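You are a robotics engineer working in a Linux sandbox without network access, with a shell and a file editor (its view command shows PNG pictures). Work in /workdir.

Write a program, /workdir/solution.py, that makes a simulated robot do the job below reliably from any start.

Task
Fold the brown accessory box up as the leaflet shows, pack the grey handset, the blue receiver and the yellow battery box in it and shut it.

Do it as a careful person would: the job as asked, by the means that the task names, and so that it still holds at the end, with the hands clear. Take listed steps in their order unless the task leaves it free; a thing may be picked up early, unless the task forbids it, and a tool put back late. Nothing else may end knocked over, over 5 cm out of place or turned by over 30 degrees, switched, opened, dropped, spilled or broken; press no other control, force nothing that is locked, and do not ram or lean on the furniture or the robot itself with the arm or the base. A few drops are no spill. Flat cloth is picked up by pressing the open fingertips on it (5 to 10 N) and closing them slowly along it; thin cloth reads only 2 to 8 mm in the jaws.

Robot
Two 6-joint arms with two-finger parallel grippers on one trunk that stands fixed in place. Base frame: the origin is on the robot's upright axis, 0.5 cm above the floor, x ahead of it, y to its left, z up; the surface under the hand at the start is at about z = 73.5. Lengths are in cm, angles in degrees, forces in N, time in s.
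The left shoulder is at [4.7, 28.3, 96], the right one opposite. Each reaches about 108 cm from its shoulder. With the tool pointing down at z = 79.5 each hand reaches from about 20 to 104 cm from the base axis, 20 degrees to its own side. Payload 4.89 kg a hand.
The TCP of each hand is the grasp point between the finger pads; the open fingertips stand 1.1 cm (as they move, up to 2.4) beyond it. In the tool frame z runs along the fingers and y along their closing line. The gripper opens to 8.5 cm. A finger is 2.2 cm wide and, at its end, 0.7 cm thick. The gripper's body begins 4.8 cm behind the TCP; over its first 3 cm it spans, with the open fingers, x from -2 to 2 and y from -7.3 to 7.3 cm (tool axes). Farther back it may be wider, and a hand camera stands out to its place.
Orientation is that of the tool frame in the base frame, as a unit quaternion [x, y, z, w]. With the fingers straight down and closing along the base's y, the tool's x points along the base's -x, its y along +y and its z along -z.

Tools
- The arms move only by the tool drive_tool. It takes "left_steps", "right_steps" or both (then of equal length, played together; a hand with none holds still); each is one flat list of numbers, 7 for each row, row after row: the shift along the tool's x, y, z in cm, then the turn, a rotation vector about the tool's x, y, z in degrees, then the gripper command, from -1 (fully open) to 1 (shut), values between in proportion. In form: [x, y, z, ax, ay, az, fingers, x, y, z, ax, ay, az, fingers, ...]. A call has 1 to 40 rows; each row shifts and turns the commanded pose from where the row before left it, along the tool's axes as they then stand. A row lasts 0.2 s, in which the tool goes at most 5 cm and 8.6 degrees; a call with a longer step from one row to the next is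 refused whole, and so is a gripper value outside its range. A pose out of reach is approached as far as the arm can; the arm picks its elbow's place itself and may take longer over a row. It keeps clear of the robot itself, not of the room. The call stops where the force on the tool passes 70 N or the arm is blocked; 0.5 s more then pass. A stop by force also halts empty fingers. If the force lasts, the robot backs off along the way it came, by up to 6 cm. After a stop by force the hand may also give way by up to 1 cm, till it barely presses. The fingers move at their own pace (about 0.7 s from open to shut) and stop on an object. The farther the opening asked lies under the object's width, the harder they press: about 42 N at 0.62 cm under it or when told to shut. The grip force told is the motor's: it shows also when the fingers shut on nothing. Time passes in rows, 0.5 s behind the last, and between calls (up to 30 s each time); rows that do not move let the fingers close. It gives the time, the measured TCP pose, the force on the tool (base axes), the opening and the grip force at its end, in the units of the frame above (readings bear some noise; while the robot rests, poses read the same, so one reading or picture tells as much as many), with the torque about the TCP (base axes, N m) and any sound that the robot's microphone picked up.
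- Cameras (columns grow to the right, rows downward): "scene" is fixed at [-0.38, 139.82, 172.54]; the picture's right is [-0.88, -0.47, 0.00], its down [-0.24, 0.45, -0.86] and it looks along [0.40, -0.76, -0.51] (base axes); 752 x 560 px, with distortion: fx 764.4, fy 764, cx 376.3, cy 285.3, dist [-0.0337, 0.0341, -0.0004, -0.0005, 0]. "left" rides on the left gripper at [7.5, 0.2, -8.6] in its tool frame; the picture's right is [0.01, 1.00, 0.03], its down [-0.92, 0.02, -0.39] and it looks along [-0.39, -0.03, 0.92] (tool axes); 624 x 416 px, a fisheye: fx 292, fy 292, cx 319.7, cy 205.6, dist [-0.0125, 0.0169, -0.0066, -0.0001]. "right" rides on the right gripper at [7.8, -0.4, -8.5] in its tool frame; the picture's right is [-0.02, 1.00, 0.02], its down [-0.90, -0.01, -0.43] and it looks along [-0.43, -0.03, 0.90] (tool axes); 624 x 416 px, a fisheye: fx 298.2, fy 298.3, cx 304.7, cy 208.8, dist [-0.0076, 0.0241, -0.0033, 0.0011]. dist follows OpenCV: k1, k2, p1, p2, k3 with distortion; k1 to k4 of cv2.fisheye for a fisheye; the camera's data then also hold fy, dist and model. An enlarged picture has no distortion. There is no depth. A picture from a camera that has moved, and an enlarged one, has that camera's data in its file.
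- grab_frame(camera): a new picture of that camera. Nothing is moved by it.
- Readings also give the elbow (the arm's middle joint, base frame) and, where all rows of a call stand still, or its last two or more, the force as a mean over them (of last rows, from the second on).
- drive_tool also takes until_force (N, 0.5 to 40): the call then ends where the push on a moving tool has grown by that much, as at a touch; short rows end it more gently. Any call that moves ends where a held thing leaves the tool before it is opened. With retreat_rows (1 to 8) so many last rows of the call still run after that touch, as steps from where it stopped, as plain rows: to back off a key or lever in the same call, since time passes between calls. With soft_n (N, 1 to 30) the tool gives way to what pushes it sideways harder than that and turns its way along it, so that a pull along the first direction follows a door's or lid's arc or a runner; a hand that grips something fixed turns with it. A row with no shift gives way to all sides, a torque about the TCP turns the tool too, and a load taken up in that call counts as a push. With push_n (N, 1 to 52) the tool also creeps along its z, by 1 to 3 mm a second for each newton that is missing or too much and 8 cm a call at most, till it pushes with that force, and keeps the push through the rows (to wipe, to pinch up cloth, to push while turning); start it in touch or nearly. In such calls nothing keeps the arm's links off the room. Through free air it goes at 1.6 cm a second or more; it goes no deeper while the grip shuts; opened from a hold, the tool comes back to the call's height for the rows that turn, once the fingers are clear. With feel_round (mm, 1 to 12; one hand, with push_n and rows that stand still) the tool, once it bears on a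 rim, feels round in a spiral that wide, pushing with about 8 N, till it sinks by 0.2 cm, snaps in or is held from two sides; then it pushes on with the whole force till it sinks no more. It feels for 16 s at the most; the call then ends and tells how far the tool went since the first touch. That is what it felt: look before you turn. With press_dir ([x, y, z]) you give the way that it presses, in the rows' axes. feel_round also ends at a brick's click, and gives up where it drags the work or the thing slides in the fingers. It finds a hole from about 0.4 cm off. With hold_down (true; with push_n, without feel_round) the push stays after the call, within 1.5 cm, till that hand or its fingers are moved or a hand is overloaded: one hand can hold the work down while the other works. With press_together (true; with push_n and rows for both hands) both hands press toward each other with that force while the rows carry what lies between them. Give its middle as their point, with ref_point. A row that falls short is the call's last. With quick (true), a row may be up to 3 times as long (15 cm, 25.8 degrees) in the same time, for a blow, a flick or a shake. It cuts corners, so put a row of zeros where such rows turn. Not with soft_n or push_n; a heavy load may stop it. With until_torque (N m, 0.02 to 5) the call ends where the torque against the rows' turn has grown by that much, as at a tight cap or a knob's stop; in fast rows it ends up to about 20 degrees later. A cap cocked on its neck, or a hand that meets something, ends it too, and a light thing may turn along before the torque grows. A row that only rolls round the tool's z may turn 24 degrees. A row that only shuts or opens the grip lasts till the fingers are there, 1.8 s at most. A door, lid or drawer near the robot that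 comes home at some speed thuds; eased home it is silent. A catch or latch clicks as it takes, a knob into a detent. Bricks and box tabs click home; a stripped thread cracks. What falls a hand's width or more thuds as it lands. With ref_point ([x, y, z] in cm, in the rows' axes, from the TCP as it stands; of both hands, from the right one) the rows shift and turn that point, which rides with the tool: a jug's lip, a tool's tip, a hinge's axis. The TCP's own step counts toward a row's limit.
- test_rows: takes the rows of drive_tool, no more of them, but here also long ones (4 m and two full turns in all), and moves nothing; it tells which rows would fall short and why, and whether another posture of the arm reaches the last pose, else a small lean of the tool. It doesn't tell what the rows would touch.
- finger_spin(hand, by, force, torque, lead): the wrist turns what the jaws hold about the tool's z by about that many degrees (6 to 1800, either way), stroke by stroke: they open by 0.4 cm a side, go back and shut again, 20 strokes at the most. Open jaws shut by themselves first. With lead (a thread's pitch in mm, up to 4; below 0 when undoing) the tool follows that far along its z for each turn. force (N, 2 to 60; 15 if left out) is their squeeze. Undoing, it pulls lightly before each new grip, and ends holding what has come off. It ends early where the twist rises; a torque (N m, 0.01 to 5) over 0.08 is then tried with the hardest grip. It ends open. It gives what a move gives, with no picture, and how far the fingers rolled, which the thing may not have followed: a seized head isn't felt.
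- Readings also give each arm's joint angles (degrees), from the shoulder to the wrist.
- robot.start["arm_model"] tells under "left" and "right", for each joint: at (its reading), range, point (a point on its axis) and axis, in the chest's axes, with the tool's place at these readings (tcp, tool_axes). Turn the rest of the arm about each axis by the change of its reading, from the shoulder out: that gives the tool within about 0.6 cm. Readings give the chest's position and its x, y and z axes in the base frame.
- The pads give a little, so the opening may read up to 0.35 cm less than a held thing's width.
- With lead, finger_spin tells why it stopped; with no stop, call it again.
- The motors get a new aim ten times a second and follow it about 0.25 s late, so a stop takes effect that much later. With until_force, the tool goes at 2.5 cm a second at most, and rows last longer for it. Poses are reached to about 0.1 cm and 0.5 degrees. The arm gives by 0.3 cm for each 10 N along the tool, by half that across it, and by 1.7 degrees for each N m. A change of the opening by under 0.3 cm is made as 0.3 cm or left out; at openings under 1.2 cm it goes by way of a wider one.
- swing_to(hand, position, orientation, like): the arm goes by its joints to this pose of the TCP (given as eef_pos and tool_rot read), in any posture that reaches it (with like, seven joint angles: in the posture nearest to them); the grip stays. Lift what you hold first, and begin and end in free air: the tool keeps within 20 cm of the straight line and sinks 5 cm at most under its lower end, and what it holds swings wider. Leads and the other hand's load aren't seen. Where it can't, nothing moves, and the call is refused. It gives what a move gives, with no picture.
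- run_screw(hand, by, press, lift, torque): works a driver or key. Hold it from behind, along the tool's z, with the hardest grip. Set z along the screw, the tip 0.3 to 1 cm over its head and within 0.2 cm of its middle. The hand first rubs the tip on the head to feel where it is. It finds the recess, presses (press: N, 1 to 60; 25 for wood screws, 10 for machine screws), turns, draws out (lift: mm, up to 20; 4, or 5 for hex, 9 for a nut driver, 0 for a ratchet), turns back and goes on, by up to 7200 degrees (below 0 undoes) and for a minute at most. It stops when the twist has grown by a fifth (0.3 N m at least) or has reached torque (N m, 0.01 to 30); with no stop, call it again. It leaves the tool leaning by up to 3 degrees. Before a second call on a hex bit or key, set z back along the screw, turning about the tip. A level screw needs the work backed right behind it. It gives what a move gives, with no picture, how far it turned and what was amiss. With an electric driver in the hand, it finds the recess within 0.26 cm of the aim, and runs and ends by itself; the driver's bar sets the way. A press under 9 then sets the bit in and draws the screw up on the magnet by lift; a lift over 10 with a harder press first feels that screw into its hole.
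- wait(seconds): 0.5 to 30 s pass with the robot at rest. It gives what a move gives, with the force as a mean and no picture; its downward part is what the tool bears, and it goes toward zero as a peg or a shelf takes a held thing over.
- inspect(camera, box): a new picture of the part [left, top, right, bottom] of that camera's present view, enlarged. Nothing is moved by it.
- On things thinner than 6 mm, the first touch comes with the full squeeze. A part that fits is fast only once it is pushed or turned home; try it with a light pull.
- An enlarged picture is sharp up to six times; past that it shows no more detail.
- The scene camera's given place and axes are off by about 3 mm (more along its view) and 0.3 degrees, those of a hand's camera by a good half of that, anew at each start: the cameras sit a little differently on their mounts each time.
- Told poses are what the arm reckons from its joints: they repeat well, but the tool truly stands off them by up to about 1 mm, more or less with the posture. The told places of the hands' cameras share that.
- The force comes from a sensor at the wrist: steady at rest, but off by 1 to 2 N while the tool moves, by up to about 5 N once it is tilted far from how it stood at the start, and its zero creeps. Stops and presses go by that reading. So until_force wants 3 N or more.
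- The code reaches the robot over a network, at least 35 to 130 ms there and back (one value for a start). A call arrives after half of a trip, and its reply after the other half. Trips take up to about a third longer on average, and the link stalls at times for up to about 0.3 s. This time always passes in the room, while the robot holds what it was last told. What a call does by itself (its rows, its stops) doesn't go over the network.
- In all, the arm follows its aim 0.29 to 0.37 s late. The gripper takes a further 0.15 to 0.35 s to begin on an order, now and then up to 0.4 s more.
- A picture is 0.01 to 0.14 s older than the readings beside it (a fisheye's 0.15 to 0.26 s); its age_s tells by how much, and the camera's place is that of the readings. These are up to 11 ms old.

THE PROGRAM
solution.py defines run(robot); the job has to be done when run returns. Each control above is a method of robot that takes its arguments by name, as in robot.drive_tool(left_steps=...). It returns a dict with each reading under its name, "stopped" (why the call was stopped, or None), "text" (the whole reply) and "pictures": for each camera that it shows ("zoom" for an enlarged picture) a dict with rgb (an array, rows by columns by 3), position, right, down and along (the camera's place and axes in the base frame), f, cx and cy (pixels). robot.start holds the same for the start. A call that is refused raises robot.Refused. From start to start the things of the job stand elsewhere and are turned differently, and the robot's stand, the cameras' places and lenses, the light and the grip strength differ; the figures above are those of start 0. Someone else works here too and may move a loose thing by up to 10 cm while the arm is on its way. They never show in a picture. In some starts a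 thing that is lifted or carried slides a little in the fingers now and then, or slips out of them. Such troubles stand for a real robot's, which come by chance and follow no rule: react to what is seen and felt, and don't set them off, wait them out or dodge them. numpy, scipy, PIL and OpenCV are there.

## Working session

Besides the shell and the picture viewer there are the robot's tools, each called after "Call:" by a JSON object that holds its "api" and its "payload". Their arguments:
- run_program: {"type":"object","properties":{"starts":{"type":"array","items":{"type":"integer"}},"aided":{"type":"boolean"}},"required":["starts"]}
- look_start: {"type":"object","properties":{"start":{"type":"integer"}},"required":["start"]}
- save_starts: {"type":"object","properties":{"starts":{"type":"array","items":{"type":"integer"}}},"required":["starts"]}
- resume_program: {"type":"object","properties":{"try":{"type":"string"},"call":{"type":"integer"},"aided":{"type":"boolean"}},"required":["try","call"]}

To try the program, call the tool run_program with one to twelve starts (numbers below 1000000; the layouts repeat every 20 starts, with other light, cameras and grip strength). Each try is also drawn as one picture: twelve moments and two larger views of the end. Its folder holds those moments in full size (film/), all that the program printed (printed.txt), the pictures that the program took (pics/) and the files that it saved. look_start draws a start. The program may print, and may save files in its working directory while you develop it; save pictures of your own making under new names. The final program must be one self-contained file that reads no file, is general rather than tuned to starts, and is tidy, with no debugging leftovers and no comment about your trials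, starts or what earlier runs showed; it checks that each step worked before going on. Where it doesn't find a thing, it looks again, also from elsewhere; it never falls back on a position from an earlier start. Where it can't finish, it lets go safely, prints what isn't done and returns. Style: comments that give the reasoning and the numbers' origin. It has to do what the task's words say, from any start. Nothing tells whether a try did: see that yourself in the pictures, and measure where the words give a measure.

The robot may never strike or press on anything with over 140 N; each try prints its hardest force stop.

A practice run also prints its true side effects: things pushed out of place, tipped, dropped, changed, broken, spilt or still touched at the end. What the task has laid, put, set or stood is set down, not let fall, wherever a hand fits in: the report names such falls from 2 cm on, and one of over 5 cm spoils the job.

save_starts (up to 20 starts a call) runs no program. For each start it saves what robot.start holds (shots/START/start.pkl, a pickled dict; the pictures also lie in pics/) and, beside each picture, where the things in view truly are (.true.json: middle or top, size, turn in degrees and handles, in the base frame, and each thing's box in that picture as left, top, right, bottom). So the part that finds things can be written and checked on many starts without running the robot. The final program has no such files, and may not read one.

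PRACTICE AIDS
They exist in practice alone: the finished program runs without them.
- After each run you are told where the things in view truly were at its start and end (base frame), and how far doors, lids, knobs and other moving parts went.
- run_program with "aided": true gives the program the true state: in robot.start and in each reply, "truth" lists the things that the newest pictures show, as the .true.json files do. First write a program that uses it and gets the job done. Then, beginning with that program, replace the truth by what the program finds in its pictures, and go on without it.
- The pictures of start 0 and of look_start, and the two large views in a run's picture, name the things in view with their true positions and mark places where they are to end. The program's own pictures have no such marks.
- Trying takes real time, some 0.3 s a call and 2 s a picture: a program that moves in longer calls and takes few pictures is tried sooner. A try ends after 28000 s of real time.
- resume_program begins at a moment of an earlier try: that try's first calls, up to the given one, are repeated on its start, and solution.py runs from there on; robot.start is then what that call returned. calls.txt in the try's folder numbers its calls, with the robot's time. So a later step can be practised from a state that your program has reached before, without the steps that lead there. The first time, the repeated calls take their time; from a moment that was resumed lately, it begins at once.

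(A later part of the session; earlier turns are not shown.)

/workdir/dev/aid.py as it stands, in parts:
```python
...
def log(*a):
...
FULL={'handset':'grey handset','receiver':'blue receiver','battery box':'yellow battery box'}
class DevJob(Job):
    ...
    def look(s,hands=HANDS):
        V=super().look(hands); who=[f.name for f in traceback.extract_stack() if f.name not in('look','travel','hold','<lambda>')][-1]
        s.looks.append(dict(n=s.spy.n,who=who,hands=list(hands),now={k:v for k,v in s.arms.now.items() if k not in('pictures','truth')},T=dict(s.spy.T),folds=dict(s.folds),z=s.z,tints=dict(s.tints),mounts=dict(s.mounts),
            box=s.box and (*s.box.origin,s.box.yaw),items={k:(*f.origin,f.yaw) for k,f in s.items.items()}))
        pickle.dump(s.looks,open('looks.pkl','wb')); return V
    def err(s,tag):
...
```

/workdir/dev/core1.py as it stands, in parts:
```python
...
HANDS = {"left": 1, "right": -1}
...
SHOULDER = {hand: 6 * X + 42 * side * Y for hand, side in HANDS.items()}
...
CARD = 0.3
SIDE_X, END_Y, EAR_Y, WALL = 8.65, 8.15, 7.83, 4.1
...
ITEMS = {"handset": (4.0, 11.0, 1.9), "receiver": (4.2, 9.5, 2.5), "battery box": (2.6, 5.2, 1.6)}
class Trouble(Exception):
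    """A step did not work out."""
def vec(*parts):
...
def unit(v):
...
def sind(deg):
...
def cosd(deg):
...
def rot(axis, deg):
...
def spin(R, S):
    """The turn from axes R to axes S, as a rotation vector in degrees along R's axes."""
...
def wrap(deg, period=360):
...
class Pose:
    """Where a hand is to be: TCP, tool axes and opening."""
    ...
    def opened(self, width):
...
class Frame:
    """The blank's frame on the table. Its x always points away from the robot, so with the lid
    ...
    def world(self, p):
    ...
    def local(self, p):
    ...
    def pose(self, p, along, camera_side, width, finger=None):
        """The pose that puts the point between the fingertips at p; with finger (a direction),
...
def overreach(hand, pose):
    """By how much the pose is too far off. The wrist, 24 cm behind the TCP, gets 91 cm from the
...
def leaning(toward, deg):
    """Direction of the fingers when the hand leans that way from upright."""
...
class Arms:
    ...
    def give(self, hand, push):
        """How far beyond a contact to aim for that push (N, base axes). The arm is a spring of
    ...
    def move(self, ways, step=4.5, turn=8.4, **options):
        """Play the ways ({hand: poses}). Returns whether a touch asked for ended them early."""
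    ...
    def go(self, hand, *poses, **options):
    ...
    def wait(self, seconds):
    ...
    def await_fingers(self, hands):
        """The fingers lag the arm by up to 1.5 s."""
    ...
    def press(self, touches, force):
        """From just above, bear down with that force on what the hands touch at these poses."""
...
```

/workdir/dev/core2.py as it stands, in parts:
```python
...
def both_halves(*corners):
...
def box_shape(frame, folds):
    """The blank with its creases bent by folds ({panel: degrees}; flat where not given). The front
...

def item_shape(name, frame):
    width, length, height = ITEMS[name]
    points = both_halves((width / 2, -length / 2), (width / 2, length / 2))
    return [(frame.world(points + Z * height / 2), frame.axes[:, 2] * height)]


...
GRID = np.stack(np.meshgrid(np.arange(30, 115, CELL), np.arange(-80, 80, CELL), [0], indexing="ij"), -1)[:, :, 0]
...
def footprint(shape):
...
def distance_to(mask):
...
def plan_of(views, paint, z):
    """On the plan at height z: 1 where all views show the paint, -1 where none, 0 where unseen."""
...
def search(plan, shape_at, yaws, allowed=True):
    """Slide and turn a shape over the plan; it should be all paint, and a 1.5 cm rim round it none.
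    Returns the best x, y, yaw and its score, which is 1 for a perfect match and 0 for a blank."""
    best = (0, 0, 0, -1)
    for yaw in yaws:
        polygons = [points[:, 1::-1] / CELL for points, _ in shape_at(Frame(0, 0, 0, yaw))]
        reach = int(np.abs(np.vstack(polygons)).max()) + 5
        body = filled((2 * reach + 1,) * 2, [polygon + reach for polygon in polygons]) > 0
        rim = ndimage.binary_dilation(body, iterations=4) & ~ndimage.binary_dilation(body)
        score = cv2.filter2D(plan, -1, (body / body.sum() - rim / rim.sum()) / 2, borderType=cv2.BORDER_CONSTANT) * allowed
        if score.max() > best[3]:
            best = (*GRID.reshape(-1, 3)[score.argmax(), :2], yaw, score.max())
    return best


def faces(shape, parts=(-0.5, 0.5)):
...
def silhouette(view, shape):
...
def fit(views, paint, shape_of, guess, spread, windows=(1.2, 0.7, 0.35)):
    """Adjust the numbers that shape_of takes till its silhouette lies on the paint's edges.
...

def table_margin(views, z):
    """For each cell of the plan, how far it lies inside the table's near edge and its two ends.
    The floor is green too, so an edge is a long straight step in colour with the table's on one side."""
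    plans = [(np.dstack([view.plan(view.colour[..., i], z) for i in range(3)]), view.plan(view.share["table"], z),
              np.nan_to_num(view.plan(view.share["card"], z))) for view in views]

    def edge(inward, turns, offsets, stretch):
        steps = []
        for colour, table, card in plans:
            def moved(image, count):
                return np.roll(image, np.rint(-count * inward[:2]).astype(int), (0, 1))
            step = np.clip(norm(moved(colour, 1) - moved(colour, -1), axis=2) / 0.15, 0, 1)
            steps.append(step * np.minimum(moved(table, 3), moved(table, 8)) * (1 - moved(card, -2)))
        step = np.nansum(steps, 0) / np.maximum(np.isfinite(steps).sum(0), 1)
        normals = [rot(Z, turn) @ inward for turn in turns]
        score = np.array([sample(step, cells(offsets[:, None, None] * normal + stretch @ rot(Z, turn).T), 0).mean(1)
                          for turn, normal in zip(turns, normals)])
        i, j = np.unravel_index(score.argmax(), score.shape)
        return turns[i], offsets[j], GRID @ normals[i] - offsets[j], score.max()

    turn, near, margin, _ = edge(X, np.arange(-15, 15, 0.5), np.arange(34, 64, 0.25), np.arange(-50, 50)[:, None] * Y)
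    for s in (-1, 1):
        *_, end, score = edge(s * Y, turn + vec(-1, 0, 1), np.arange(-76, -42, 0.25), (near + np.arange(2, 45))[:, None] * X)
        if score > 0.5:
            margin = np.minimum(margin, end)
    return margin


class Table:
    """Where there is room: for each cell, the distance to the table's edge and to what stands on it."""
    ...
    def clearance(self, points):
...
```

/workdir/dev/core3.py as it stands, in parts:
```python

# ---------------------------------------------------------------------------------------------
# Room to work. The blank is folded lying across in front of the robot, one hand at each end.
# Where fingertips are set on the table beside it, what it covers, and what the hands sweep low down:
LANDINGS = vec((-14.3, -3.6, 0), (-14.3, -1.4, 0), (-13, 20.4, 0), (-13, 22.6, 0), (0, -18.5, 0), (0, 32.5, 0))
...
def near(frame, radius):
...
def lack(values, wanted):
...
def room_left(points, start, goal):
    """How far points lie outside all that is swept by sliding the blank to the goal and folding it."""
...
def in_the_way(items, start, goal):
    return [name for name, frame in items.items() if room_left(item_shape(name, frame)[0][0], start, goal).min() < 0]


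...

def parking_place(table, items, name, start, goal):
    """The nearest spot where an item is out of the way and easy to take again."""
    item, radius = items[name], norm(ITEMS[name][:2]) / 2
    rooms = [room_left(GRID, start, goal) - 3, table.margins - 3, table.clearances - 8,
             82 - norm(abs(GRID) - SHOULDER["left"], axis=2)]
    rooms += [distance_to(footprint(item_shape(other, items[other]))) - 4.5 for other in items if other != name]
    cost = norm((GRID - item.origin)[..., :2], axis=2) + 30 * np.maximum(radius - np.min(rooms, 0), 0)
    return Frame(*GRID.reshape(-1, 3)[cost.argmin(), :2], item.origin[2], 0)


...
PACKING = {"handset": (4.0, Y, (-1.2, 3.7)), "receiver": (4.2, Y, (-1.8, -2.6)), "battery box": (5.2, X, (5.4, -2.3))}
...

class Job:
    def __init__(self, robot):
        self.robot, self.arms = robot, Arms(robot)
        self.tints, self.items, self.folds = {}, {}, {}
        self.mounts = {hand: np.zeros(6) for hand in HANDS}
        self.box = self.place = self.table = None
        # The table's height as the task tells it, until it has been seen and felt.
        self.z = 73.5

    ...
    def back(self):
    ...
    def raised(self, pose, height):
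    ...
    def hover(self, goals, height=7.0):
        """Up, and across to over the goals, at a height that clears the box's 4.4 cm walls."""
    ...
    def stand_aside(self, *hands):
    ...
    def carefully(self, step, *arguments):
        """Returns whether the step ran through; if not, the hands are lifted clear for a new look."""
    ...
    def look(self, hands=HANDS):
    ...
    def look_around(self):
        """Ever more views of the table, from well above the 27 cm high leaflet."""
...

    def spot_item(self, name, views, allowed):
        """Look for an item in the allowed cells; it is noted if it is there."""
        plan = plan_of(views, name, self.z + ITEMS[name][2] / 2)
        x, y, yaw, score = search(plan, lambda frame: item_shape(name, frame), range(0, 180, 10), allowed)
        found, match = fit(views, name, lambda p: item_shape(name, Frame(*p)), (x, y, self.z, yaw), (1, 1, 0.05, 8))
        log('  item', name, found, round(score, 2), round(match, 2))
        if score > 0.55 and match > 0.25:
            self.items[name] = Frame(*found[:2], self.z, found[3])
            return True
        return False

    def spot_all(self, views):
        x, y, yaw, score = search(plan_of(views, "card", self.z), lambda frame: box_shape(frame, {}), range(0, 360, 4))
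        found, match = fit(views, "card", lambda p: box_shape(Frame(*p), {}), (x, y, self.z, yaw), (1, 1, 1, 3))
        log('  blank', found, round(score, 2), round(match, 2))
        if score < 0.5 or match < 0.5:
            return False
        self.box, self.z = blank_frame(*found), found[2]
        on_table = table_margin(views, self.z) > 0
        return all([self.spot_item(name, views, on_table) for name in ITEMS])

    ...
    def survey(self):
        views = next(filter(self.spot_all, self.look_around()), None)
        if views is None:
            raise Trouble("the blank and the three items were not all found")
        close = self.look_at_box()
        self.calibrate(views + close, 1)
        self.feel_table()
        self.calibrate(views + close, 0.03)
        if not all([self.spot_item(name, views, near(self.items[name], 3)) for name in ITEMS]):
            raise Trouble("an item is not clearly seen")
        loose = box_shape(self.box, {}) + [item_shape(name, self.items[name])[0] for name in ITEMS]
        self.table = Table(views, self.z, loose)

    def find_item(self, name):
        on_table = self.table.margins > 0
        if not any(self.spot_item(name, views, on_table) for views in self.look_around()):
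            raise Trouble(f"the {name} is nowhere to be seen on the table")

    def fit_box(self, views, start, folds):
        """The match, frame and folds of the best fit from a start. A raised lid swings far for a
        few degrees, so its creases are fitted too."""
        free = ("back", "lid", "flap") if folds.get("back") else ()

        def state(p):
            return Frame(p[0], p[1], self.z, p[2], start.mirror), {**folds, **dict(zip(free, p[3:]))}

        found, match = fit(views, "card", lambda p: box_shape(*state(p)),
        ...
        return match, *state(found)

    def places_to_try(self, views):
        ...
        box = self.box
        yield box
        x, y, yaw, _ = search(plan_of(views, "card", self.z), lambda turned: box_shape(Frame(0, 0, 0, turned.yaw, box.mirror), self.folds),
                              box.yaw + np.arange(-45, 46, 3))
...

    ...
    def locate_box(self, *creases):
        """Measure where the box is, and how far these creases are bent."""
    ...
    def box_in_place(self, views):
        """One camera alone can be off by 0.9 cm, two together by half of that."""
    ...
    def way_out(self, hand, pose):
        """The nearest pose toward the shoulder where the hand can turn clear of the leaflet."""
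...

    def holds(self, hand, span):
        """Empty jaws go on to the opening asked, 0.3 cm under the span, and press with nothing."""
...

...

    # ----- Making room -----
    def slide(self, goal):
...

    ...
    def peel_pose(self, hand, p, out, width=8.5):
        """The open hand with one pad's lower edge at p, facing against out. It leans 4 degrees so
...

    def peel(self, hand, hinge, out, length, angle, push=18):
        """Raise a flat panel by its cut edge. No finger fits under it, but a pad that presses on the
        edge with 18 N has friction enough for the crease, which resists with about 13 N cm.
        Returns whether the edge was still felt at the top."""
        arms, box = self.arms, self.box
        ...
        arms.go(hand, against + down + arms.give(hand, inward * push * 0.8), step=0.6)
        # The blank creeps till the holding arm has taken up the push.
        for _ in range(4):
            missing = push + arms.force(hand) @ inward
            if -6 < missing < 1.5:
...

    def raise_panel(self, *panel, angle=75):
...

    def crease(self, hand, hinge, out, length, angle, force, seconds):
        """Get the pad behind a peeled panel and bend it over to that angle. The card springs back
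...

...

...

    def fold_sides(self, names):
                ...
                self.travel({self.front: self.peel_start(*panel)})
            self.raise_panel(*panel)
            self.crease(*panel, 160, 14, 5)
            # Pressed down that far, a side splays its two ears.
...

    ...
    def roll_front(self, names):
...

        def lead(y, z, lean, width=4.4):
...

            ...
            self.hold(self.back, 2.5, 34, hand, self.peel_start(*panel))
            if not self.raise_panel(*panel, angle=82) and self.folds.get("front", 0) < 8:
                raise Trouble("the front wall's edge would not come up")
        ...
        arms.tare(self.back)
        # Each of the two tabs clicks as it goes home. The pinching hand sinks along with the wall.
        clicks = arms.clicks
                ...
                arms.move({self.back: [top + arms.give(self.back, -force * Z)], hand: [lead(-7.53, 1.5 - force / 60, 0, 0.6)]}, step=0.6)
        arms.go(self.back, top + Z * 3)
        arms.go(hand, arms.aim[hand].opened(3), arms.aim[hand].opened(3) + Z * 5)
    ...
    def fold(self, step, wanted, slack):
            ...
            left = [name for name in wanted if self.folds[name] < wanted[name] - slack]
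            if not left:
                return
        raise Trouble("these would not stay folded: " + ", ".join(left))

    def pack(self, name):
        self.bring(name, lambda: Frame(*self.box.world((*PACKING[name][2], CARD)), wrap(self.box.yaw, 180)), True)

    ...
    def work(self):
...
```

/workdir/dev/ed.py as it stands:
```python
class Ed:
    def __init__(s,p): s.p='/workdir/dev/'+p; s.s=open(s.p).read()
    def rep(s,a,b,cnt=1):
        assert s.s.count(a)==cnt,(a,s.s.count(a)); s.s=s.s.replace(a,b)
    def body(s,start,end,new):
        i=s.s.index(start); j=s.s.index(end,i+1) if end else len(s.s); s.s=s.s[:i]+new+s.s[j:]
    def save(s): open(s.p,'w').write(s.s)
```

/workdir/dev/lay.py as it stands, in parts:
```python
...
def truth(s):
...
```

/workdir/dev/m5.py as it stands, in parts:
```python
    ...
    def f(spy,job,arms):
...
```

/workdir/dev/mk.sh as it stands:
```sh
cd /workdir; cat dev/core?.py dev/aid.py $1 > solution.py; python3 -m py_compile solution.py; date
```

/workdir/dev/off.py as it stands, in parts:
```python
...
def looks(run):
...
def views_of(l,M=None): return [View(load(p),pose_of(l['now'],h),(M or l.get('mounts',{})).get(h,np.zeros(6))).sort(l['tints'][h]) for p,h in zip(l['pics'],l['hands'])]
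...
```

```bash
cd /workdir; cat > /tmp/e2.py <<'EOF'
import sys; sys.path.insert(0,'dev')
from ed import Ed
e=Ed('core2.py')
e.body('def item_shape(name, frame):','''

# -------------------''','''class Item(Frame):
    """An item's frame: at its middle, y along it, z out of the face that is uppermost."""

    def __init__(self, name, x, y, z, yaw, pitch=0, roll=0):
        super().__init__(x, y, z, yaw)
        self.name, self.tilt, self.on_side = name, (pitch, roll), abs(wrap(roll, 180)) > 45
        self.axes = self.axes @ rot(X, pitch) @ rot(Y, wrap(roll, 90))
        width, length, self.height = ITEMS[name][::-1 if self.on_side else 1]
        self.outline = self.world(both_halves((width / 2, -length / 2), (width / 2, length / 2)))
        self.shape = [(self.outline, self.axes[:, 2] * self.height)]
        # The grip's span, and the way that the fingers' sides face. The short battery box is taken
        # by its ends, so that the jaws close the same way for all three items in the box.
        self.span, self.along = (length, -X) if length < 6 and not self.on_side else (width, Y)

    def moved(self, x, y, yaw):
        return Item(self.name, x, y, self.origin[2], yaw, *self.tilt)

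    def grip(self, way, pitch, roll=0, play=0):
        """The hand round the item, its camera that way along it, leaning along and across it. The
        fingertips stay 0.45 cm above its foot; one on its side is taken by its top 1.2 cm."""
        low = self.height - 1.2 if self.on_side else 0.45 + 1.1 * abs(sind(pitch)) + (self.span / 2 + 1.7) * abs(sind(roll))
        along = rot(self.along, roll) @ leaning(way * self.along, pitch)
        return self.pose(Z * (low - self.height / 2), along, way * self.along, self.span).opened(self.span + play)


def resting(name, x, y, z, yaw=0, roll=0):
    """The item on a surface at height z, turned so that the jaws close square to the yaw."""
    item = Item(name, 0, 0, 0, 0, 0, roll)
    return Item(name, x, y, z - np.vstack(faces(item.shape))[:, 2].min(), yaw + 90 * item.along[1], 0, roll)
''')
e.rep('''def table_margin(views, z):''','''def search_item(views, like, allowed):
    """Where the plan shows an item that lies as high and as tilted as this one."""
    return search(plan_of(views, like.name, like.origin[2]), lambda yaw: like.moved(0, 0, yaw).shape,
                  like.yaw + np.arange(-90, 90, 10), allowed)


def fit_tumbled(views, name, z, allowed, walls):
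    """An item that may lie on its side, on the box or against it. Returns it and its match."""
    for view in views:
        view.share[name][(silhouette(view, walls) > 0) & (view.share[name] < 0.7)] = np.nan
    places = [(*search_item(views, Item(name, 0, 0, z + height, 0), allowed), z + height) for height in (1.2, 2.5, 4, 5.5)]
    x, y, yaw, score, middle = max(places, key=itemgetter(3))
    fits = [fit(views, name, lambda p: Item(name, *p).shape, (x, y, middle, yaw, *tilt), (1, 1, 1, 10, 15, 15), (1.2, 1, 0.7, 0.35))
            for tilt in product((0, -25, 25), range(-60, 91, 30))]

    def overlap(fitted):
        shape = Item(name, *fitted[0]).shape
        return sum(np.nansum(2 * view.share[name][silhouette(view, shape) > 0] - 1) for view in views)

    found, match = max(fits, key=overlap)
    log('  tumbled', name, found, round(score, 2), round(match, 2))
    return Item(name, *found), match


def table_margin(views, z):''')
e.rep("for points, _ in shape_at(Frame(0, 0, 0, yaw))]","for points, _ in shape_at(yaw)]")
e.save()

e=Ed('core3.py')
e.rep("return [name for name, frame in items.items() if room_left(item_shape(name, frame)[0][0], start, goal).min() < 0]",
      "return [name for name, item in items.items() if room_left(item.outline, start, goal).min() < 0]")
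e.body('def parking_place(','class Job:','''def parking_place(table, items, name, start, goal, roll=0):
    """The item on the nearest spot where it is out of the way and easy to take again."""
    rooms = [room_left(GRID, start, goal) - 3, table.margins - 3, table.clearances - 8,
             82 - norm(abs(GRID) - SHOULDER["left"], axis=2)]
    rooms += [distance_to(footprint(items[other].shape)) - 4.5 for other in items if other != name]
    cramped = np.maximum(norm(ITEMS[name][:2]) / 2 - np.min(rooms, 0), 0)
    cost = norm((GRID - items[name].origin)[..., :2], axis=2) + 30 * cramped
    x, y, _ = GRID.reshape(-1, 3)[cost.argmin()]
    return resting(name, x, y, goal.origin[2], 0, roll * np.sign(y))


# Where the items go in the box. This leaves 1.5 cm or more for each finger, and 1.3 cm for the wings.
SPOTS = {"handset": (-1.2, 3.7), "receiver": (-1.8, -2.6), "battery box": (5.4, -2.3)}


def finger_gap(pose, points):
    """How far the points stay off the fingers, which thicken by 1 cm over their last 4."""
    x, y, z = ((points - pose.tips) @ pose.R).T
    return np.max([abs(x) - 1.1 + 0.1 * z, abs(y) - pose.width / 2 - 0.7 + 0.25 * z, z], 0).min()


def best_grip(table, item, hand, obstacles):
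    """Upright with the camera toward the robot if it can be; else turned round or leaning, to
    keep off the leaflet or to reach. A lean across the jaws tips the item, so it is the last resort.
    The jaws open 2 cm wider than the item, or less where there is no room for that."""
    def awkwardness(choice):
        pose, (_, pitch, roll, play) = item.grip(*choice), choice
        bulk = vec((10, 2, -9), (10, -2, -9), (-5.5, 0, -10), (0, 7, -3), (0, -7, -3)) @ pose.R.T + pose.p
        return (abs(pitch) / 8 + abs(roll) / 2.5 - play + pose.R[0, 0] + 50 * (pose.R[0, 0] > 0.6) + 5 * overreach(hand, pose)
                + 2 * lack(table.clearance(bulk), 2.5) + 30 * lack(finger_gap(pose, obstacles), 0.3))

    return min(product((1, -1), (0, 10, -10, 20, -20), (0, 4, -4, 8, -8, 12, -12), (2, 0.9)), key=awkwardness)


''')
e.body('    def spot_item(self','    def spot_all','''    def spot_item(self, like, views, allowed, least=0.25):
        """Look in the allowed cells for an item that lies like this one; it is noted if it is there."""
        *place, score = search_item(views, like, allowed)
        place, match = fit(views, like.name, lambda p: like.moved(*p).shape, place, (1, 1, 8))
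        log('  item', like.name, place, round(score, 2), round(match, 2))
        if score > 0.55 and match > least:
            self.items[like.name] = like.moved(*place)
            return True
        return False

    def on_table(self, name):
        return resting(name, 0, 0, self.z)

''')
e.rep('''lambda frame: box_shape(frame, {}), range(0, 360, 4))''','''lambda yaw: box_shape(Frame(0, 0, 0, yaw), {}), range(0, 360, 4))''')
e.rep('''        on_table = table_margin(views, self.z) > 0
        return all([self.spot_item(name, views, on_table) for name in ITEMS])''','''        top = table_margin(views, self.z) > 0
        return all([self.spot_item(self.on_table(name), views, top) for name in ITEMS])''')
e.rep("self.spot_item(name, views, near(self.items[name], 3))","self.spot_item(self.on_table(name), views, near(self.items[name], 3))")
e.rep("[item_shape(name, self.items[name])[0] for name in ITEMS]","[item.shape[0] for item in self.items.values()]")
e.body('    def find_item(self','    def fit_box','''    def walls(self):
        return [slab for slab in box_shape(self.box, self.folds) if slab[0][:, 2].max() > self.z + 1]

    def find_item(self, name):
        free = (self.table.margins > 0) & (self.table.clearances > 0)
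        for views in self.look_around():
            if self.spot_item(self.on_table(name), views, free, 0.85):
                return
        item, match = fit_tumbled(views, name, self.z, free, self.walls())
        if match < 0.5:
            raise Trouble(f"the {name} is nowhere to be seen on the table")
        self.items[name] = item

''')
e.rep("lambda turned: box_shape(Frame(0, 0, 0, turned.yaw, box.mirror), self.folds)","lambda yaw: box_shape(Frame(0, 0, 0, yaw, box.mirror), self.folds)")
e.body('    def holds(self','    # ----- Making room','''    def holds(self, hand, item):
        """Empty jaws go on to the opening asked, 0.3 cm or more under the span, and press with nothing."""
        return self.arms.now[hand + "_grasp_force"] > 1.5 and -0.2 < self.arms.at(hand).width - item.span < 0.5

    def obstacles(self, item):
        """Points on the edges of all that stands up round an item."""
        points = np.vstack(faces(self.walls() + [other.shape[0] for name, other in self.items.items() if name != item.name]))
        return points[points[:, 2] > self.z + 2 * CARD]

    def can_grip(self, item, hand):
        obstacles = self.obstacles(item)
        grip = item.grip(*best_grip(self.table, item, hand, obstacles))
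        return finger_gap(grip, obstacles) > 0.15 and grip.R[2, 2] < -cosd(35) and abs(grip.R[2, 1]) < sind(20)

    def approach(self, hand, pose):
        """To 8 cm over the table there, turning on the way while still clear of the leaflet."""
        over = self.raised(pose, 8)
        self.hover({hand: self.way_out(hand, over)})
        self.arms.go(hand, over)

    def draw_out(self, item, hand):
        """An item that leans on something or lies close to it is drawn away by the shut fingers on
        its top, which have three times the hold on it that the table or the card has."""
        apart = (item.origin - self.obstacles(item)) * vec(1, 1, 0)
        away = unit((apart / (norm(apart, axis=1, keepdims=True) + 1) ** 4).sum(0))
        side = item.grip(*best_grip(self.table, item, hand, self.obstacles(item))).R[:, 0]
        top = Frame(*item.world(Z * item.height / 2), 0).pose(0.3 * away, -Z, side, 0)
        self.approach(hand, top)
        self.arms.go(hand, top + Z * 1.5)
        self.arms.press({hand: top}, 5)
        self.arms.go(hand, self.arms.aim[hand] + 2.5 * away, step=0.6)
        self.arms.go(hand, self.raised(self.arms.aim[hand], 8))

    def pick(self, item, hand):
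        """Returns the way round and the lean with which the hand holds the item."""
        arms, obstacles = self.arms, self.obstacles(item)
        self.approach(hand, item.grip(*best_grip(self.table, item, hand, obstacles)).opened(8.5))
        if not self.spot_item(item, self.look([hand]), near(item, 3)):
            raise Trouble(f"the {item.name} is no longer where it was")
        item = self.items[item.name]
        choice = best_grip(self.table, item, hand, obstacles)
        ready = item.grip(*choice)
        if norm(spin(arms.aim[hand].R, ready.R)) > 30:
            arms.go(hand, self.way_out(hand, arms.aim[hand]))
            self.approach(hand, ready)
        arms.go(hand, ready + ready.R[:, 2] * -4.2)
        arms.await_fingers([hand])
        if arms.go(hand, ready, until_force=8):
            raise Trouble(f"the fingers met something on the way round the {item.name}")
        # A light grip, 10 to 20 N: the jaws close by their smallest step, 0.3 cm, till they press that hard.
        for under in (0.3, 0.6):
            arms.go(hand, *[ready.opened(item.span - under)] * 2)
            arms.await_fingers([hand])
            if arms.now[hand + "_grasp_force"] > 9:
                break
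        if not self.holds(hand, item):
            raise Trouble(f"the fingers did not get hold of the {item.name}")
        return choice[:2]

    def carry(self, item, hand, *way):
        self.arms.go(hand, *way, step=3.5)
        if not self.holds(hand, item):
            raise Trouble(f"the {item.name} slipped out of the fingers")

    def lower(self, hand, goal):
        """Lower what the hand holds till it bears. Returns whether that was at the goal's height,
        give or take a slide in the fingers, rather than on top of something."""
        if not self.arms.go(hand, goal + Z * 0.6, until_force=6):
            self.arms.go(hand, goal + Z * -0.6, step=0.15, until_force=4)
        log('  set down', self.arms.at(hand).p - goal.p, self.arms.force(hand))
        return self.arms.at(hand).p[2] < goal.p[2] + 1.3

    def move_item(self, item, hand, place):
        """Take an item to a place, level and no higher than it must be: 0.55 cm over the other
        items and the walls. If the place is not free after all, the item is put back."""
        arms, name = self.arms, item.name
        way, pitch = self.pick(item, hand)
        item, source = self.items[name], arms.aim[hand]
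        height = self.obstacles(item)[:, 2].max() + 0.55 + item.height / 2
        lifted, over = (Item(name, *at.origin[:2], height, at.yaw, 0, 90 * at.on_side).grip(turn, pitch).opened(source.width)
                        for at, turn in ((item, way), (place, 1)))
        goal = place.grip(1, pitch).opened(source.width)
        self.carry(item, hand, lifted)
        self.carry(item, hand, self.way_out(hand, lifted), over)
        into_box = norm(place.origin - self.box.origin) < SIDE_X
        placed = (not into_box or self.box_in_place(self.look([hand]))) and self.lower(hand, goal)
        if not placed:
            self.carry(item, hand, over, self.way_out(hand, lifted), lifted)
            self.lower(hand, source)
        free = arms.at(hand).opened(item.span + 0.6)
        arms.go(hand, free)
        arms.await_fingers([hand])
        free += free.R[:, 2] * -2.5
        arms.go(hand, free, self.raised(free, 6), self.raised(free, 12).opened(8.5), step=2.5)
        if not placed:
            raise Trouble(f"the {name}'s place was not free")

    def deliver(self, item, hand, place):
        self.move_item(item, hand, place)
        seen = self.spot_item(place, self.look([hand]), near(place, 2))
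        if not seen or norm(self.items[item.name].outline - place.outline, axis=1).max() > 1.1:
            raise Trouble(f"the {item.name} does not lie where it was put")

    def bring(self, name, place_now):
        for _ in range(12):
            item, place = self.items[name], place_now()
            if item.on_side:
                # Set down leaning 40 degrees, it is past its balance and sinks on its broad face.
                place = parking_place(self.table, self.items, name, self.box, self.box, 50)
            hand = "left" if item.origin[1] + place.origin[1] / 2 > 0 else "right"
            self.stand_aside(*HANDS)
            if not self.can_grip(item, hand):
                self.carefully(self.draw_out, item, hand)
            elif item.on_side:
                self.carefully(self.move_item, item, hand, place)
            elif self.carefully(self.deliver, item, hand, place):
                return
            self.locate_box()
            self.find_item(name)
        raise Trouble(f"the {name} could not be moved")

''')
e.rep("self.bring(name, lambda: Frame(*self.box.world((*PACKING[name][2], CARD)), wrap(self.box.yaw, 180)), True)",
      "self.bring(name, lambda: resting(name, *self.box.world((*SPOTS[name], CARD)), wrap(self.box.yaw, 180)))")
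# peel
e.rep('''        Returns whether the edge was still felt at the top."""''','''        Returns whether the edge was still felt half way up."""''')
e.body('''        # The blank creeps till''','''    def crease(''','''        # The blank creeps till the holding arm has taken up the push. The pad must stay on the table.
        for _ in range(4):
            missing = push + arms.force(hand) @ inward
            if -6 < missing < 1.5:
                break
            more = inward * min(missing + 2, 8) - Z * np.clip(3 - arms.force(hand)[2], 0, 3)
            arms.go(hand, arms.aim[hand] + arms.give(hand, more))
        # Where the edge was felt corrects where it was seen.
        slip = inward * min((arms.at(hand).p - against.p) @ inward, 0.7)
        way = []
        for a in np.r_[0, 3, np.linspace(8, angle, 7)]:
            radial, tangent = out * cosd(a) + Z * sind(a), Z * cosd(a) - out * sind(a)
            load = box.axes @ (tangent * 13 / length - radial * push)
            way.append(self.peel_pose(hand, hinge + radial * length - tangent * 0.1, out) + slip + arms.give(hand, load))
        arms.go(hand, *way[:6], step=1.5)
        log('   down', down, 'slip', slip, 'F', arms.force(hand))
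        felt = norm(arms.force(hand)) > 6
        arms.go(hand, *way[6:], step=1.5)
        return felt

''')
e.rep("def peel(self, hand, hinge, out, length, angle, push=18):","def peel(self, hand, hinge, out, length, angle=75, push=18):")
e.rep("            self.raise_panel(*panel)\n","            self.peel(*panel)\n",2)
e.rep("self.raise_panel(*panel, angle=82)","self.peel(*panel, angle=82)")
e.rep('''        for _ in range(4):
            if norm(self.box.origin - self.place.origin) > 2.5:''','''        for _ in range(8):
            if norm(self.box.origin - self.place.origin) > 2.5:''')
e.rep('''            if not left:
                return
''','''            if not left:
                return
            log('  AGAIN', left)
''')
e.body('''        # Each of the two tabs''','''        arms.go(self.back, top + Z * 3)''','''        # Each of the two tabs clicks 0.1 cm before it is right down, so one harder push follows.
        # The pinching hand sinks along with the wall.
        clicks = arms.clicks
        for force in (10, 20, 30, 42, 52, 62):
            caught = arms.clicks >= clicks + 2
            arms.move({self.back: [top + arms.give(self.back, -force * Z)], hand: [lead(-7.53, 1.5 - force / 70, 0, 0.6)]}, step=0.6)
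            if caught:
                break
''')
e.save()
e=Ed('aid.py')
e.rep("items={k:(*f.origin,f.yaw) for","items={k:(*f.origin,f.yaw,*f.tilt) for")
e.save()
EOF
python3 /tmp/e2.py && grep -n "item_shape\|PACKING\|TIPS_UP" dev/core?.py; python3 - <<'EOF'
import json
for l in open('/workdir/runs/036_start15/truth.jsonl'):
    d=json.loads(l)
    print([t for t in d['r']['truth'] if 'handset' in t['name']]); break
EOF
grep -B3 -A2 "done the lid's flap" runs/036_start15/log.txt runs/036_start9/log.txt| cut -c1-200; grep calib runs/036_start15/log.txt
```

```text
[{'name': 'grey handset', 'centre': [55.3, -39.9, 74.0], 'size': [4.0, 11.0, 1.9], 'yaw': 17.0, 'tilt': 0, 'foot_top_z': [73.1, 75.0]}]
runs/036_start15/log.txt-171 wait 279s lF[0.7 0.3 -0.1] w8.53 rF[0.3 -0.6 -0.4] w8.53 
runs/036_start15/log.txt-  box match 1.0 0 1.0 [45] [50]
runs/036_start15/log.txt-== 173 279s located at [62.9 -4.7] 0.0 err [ 0.03 -0.02  0.09] 0.2 LS89 RS89 LF90 RF90 LB86 RB86 FW89 WT85 IW94 LW94 RW93 FL50
runs/036_start15/log.txt:-- done the lid's flap
runs/036_start15/log.txt-174 hover 283s lF[1.0 -0.6 0.3] w8.53 rF[-0.1 -0.5 -0.1] w8.53 BW0
runs/036_start15/log.txt-175 hover 286s rF[-0.1 -0.6 -0.6] w8.53 
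--
runs/036_start9/log.txt-203 wait 336s lF[0.1 0.2 0.2] w8.53 rF[0.0 -0.4 1.2] w8.53 
runs/036_start9/log.txt-  box match 1.0 0 1.0 [45] [45]
runs/036_start9/log.txt-== 205 336s located at [63.6  4.1] 178.0 err [0.06 0.1  0.13] -0.1 LS89 RS89 LF90 RF90 LB87 RB86 FW89 WT88 IW91 LW92 RW91 FL49
runs/036_start9/log.txt:-- done the lid's flap
runs/036_start9/log.txt-206 hover 339s lF[0.6 -0.1 0.6] w8.53 rF[0.3 0.2 1.3] w8.53 BW0
runs/036_start9/log.txt-207 hover 342s rF[-0.4 0.2 1.7] w8.53 
  calib [64.43 -8.43 73.19  3.68  0.03  0.05  0.09  0.12  0.14 -0.35  0.08  0.03  0.01  0.01  0.18 -0.06] 0.99
  calib [64.43 -8.43 73.16  3.68  0.02  0.04  0.11  0.12  0.14 -0.35  0.08  0.02  0.03  0.01  0.18 -0.06] 0.99
```

```bash
cd /workdir; cat > /tmp/e3.py <<'EOF'
import sys; sys.path.insert(0,'dev')
from ed import Ed
e=Ed('core3.py')
e.rep("roll * np.sign(y))","-roll * np.sign(y))")
e.rep("height = self.obstacles(item)[:, 2].max() + 0.55 + item.height / 2","height = min(self.obstacles(item)[:, 2].max(), self.z + WALL + CARD) + 0.55 + item.height / 2")
e.save()
e=Ed('aid.py')
e.s+='''    def find_item(s,name):
        try: super().find_item(name)
        finally:
            t=s.spy.T.get(FULL[name]); i=s.items[name]
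            if t: log(f'== {s.spy.n} FOUND',name,'true',s.box.local(t['centre']).round(1),'yaw',round(wrap(t['yaw']-s.box.yaw,180)),'tilt',t['tilt'],'err',(i.origin-t['centre']).round(1),round(wrap(i.yaw-t['yaw'],180)),np.round(i.tilt))
    def draw_out(s,*a): log('== DRAW'); super().draw_out(*a)
'''
e.save()
EOF
python3 /tmp/e3.py; cat > dev/m6.py <<'EOF'
class DropJob(DevJob):
    """lets each item fall once near a wall, to exercise the recovery"""
    todo=0
    def carry(s,item,hand,*way):
        if s.todo and len(way)==2:
            s.todo-=1; r=s.rng
            a=r.choice([0,90,180,180,270,270]); p=rot(Z,a)@vec(r.uniform(4,12),r.uniform(-7,7),0)
            P=s.box.world(p); P[2]=way[1].p[2]; pose=Pose(P,rot(Z,r.normal(0,25))@way[1].R,way[1].width)
            s.arms.go(hand,way[0],pose,step=3.5); s.arms.go(hand,pose.opened(item.span+.5)); s.arms.wait(1); s.arms.go(hand,pose+Z*4); s.arms.wait(1)
            log('== DROP',item.name,p.round(1)); way=[pose+Z*4]
        super().carry(item,hand,*way)
    def pack(s,name):
        s.todo=1; super().pack(name)
    def unpack(s,name):
        s.bring(name,lambda:parking_place(s.table,s.items,name,s.box,s.box))
    def steps(s):
        S=super().steps(); return S[:-1]+[('unpack '+n,s.unpack,n) for n in ITEMS]+S[-4:]
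def run(robot):
    job=DropJob(robot); job.rng=np.random.default_rng(int(robot.start['left_eef_pos'][0]*1000))
    try: job.work(); job.arms.wait(10); job.err('END')
    except Exception as e: log('TROUBLE Error',job.spy.n,traceback.format_exc())
EOF
sh dev/mk.sh dev/m6.py; cat > dev/t10.py <<'EOF'
from off import *
L=looks('036_start15'); V=views_of(L[0],L[-1]['mounts'])+views_of(L[1],L[-1]['mounts'])
j=Job.__new__(Job); j.z=73.5; j.items={}; j.folds={}
print(j.spot_all(V)); j.table=Table(V,j.z,box_shape(j.box,{})+[i.shape[0] for i in j.items.values()])
for n,i in list(j.items.items()):
    t=time.time(); c=best_grip(j.table,i,'left' if i.origin[1]>0 else 'right',j.obstacles(i)); print(c,i.grip(*c).tips,j.can_grip(i,'right'),time.time()-t)
    p=parking_place(j.table,j.items,n,j.box,j.box,50); print(p.origin,p.grip(1,0).R,p.grip(1,0).tips,resting(n,60,0,j.z,0).grip(1,0).R)
j.folds={'near side':90}
t=time.time(); fit_tumbled(V,'handset',j.z,j.table.margins>0,j.walls()); print(time.time()-t)
EOF
python3 dev/t10.py
```

```text
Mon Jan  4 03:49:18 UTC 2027
  blank [64.44 -8.44 73.16  3.69] 0.96 0.99
  item handset [ 55.28 -39.92  17.23] 0.88 0.92
  item receiver [ 70.02 -45.78   1.66] 0.87 0.9
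  item battery box [ 64.11  39.8  -42.14] 0.89 0.88
True
(1, 0, 0, 2) [ 55.28 -39.92  73.95] True 0.027968168258666992
[ 55.5 -44.   75.3] [[-1.    0.    0.  ]
 [ 0.    0.77  0.64]
 [ 0.    0.64 -0.77]] [ 55.5  -44.51  75.92] [[-1.  0.  0.]
 [ 0.  1.  0.]
 [ 0.  0. -1.]]
(1, 0, 0, 2) [ 70.02 -45.78  73.97] True 0.027257919311523438
[ 70.   -46.    75.57] [[-1.    0.    0.  ]
 [ 0.    0.77  0.64]
 [ 0.    0.64 -0.77]] [ 70.   -46.58  76.26] [[-1.  0.  0.]
 [ 0.  1.  0.]
 [ 0.  0. -1.]]
(1, 0, 0, 2) [64.11 39.8  74.09] True 0.028169631958007812
[64.   40.   74.67] [[-1.    0.   -0.  ]
 [ 0.    0.77 -0.64]
 [ 0.   -0.64 -0.77]] [64.   40.06 74.75] [[-1.  0.  0.]
 [ 0.  1.  0.]
 [ 0.  0. -1.]]
  tumbled handset [ 55.28 -39.92  74.28  16.81   3.11   5.35] 0.88 0.91
0.5906078815460205
```

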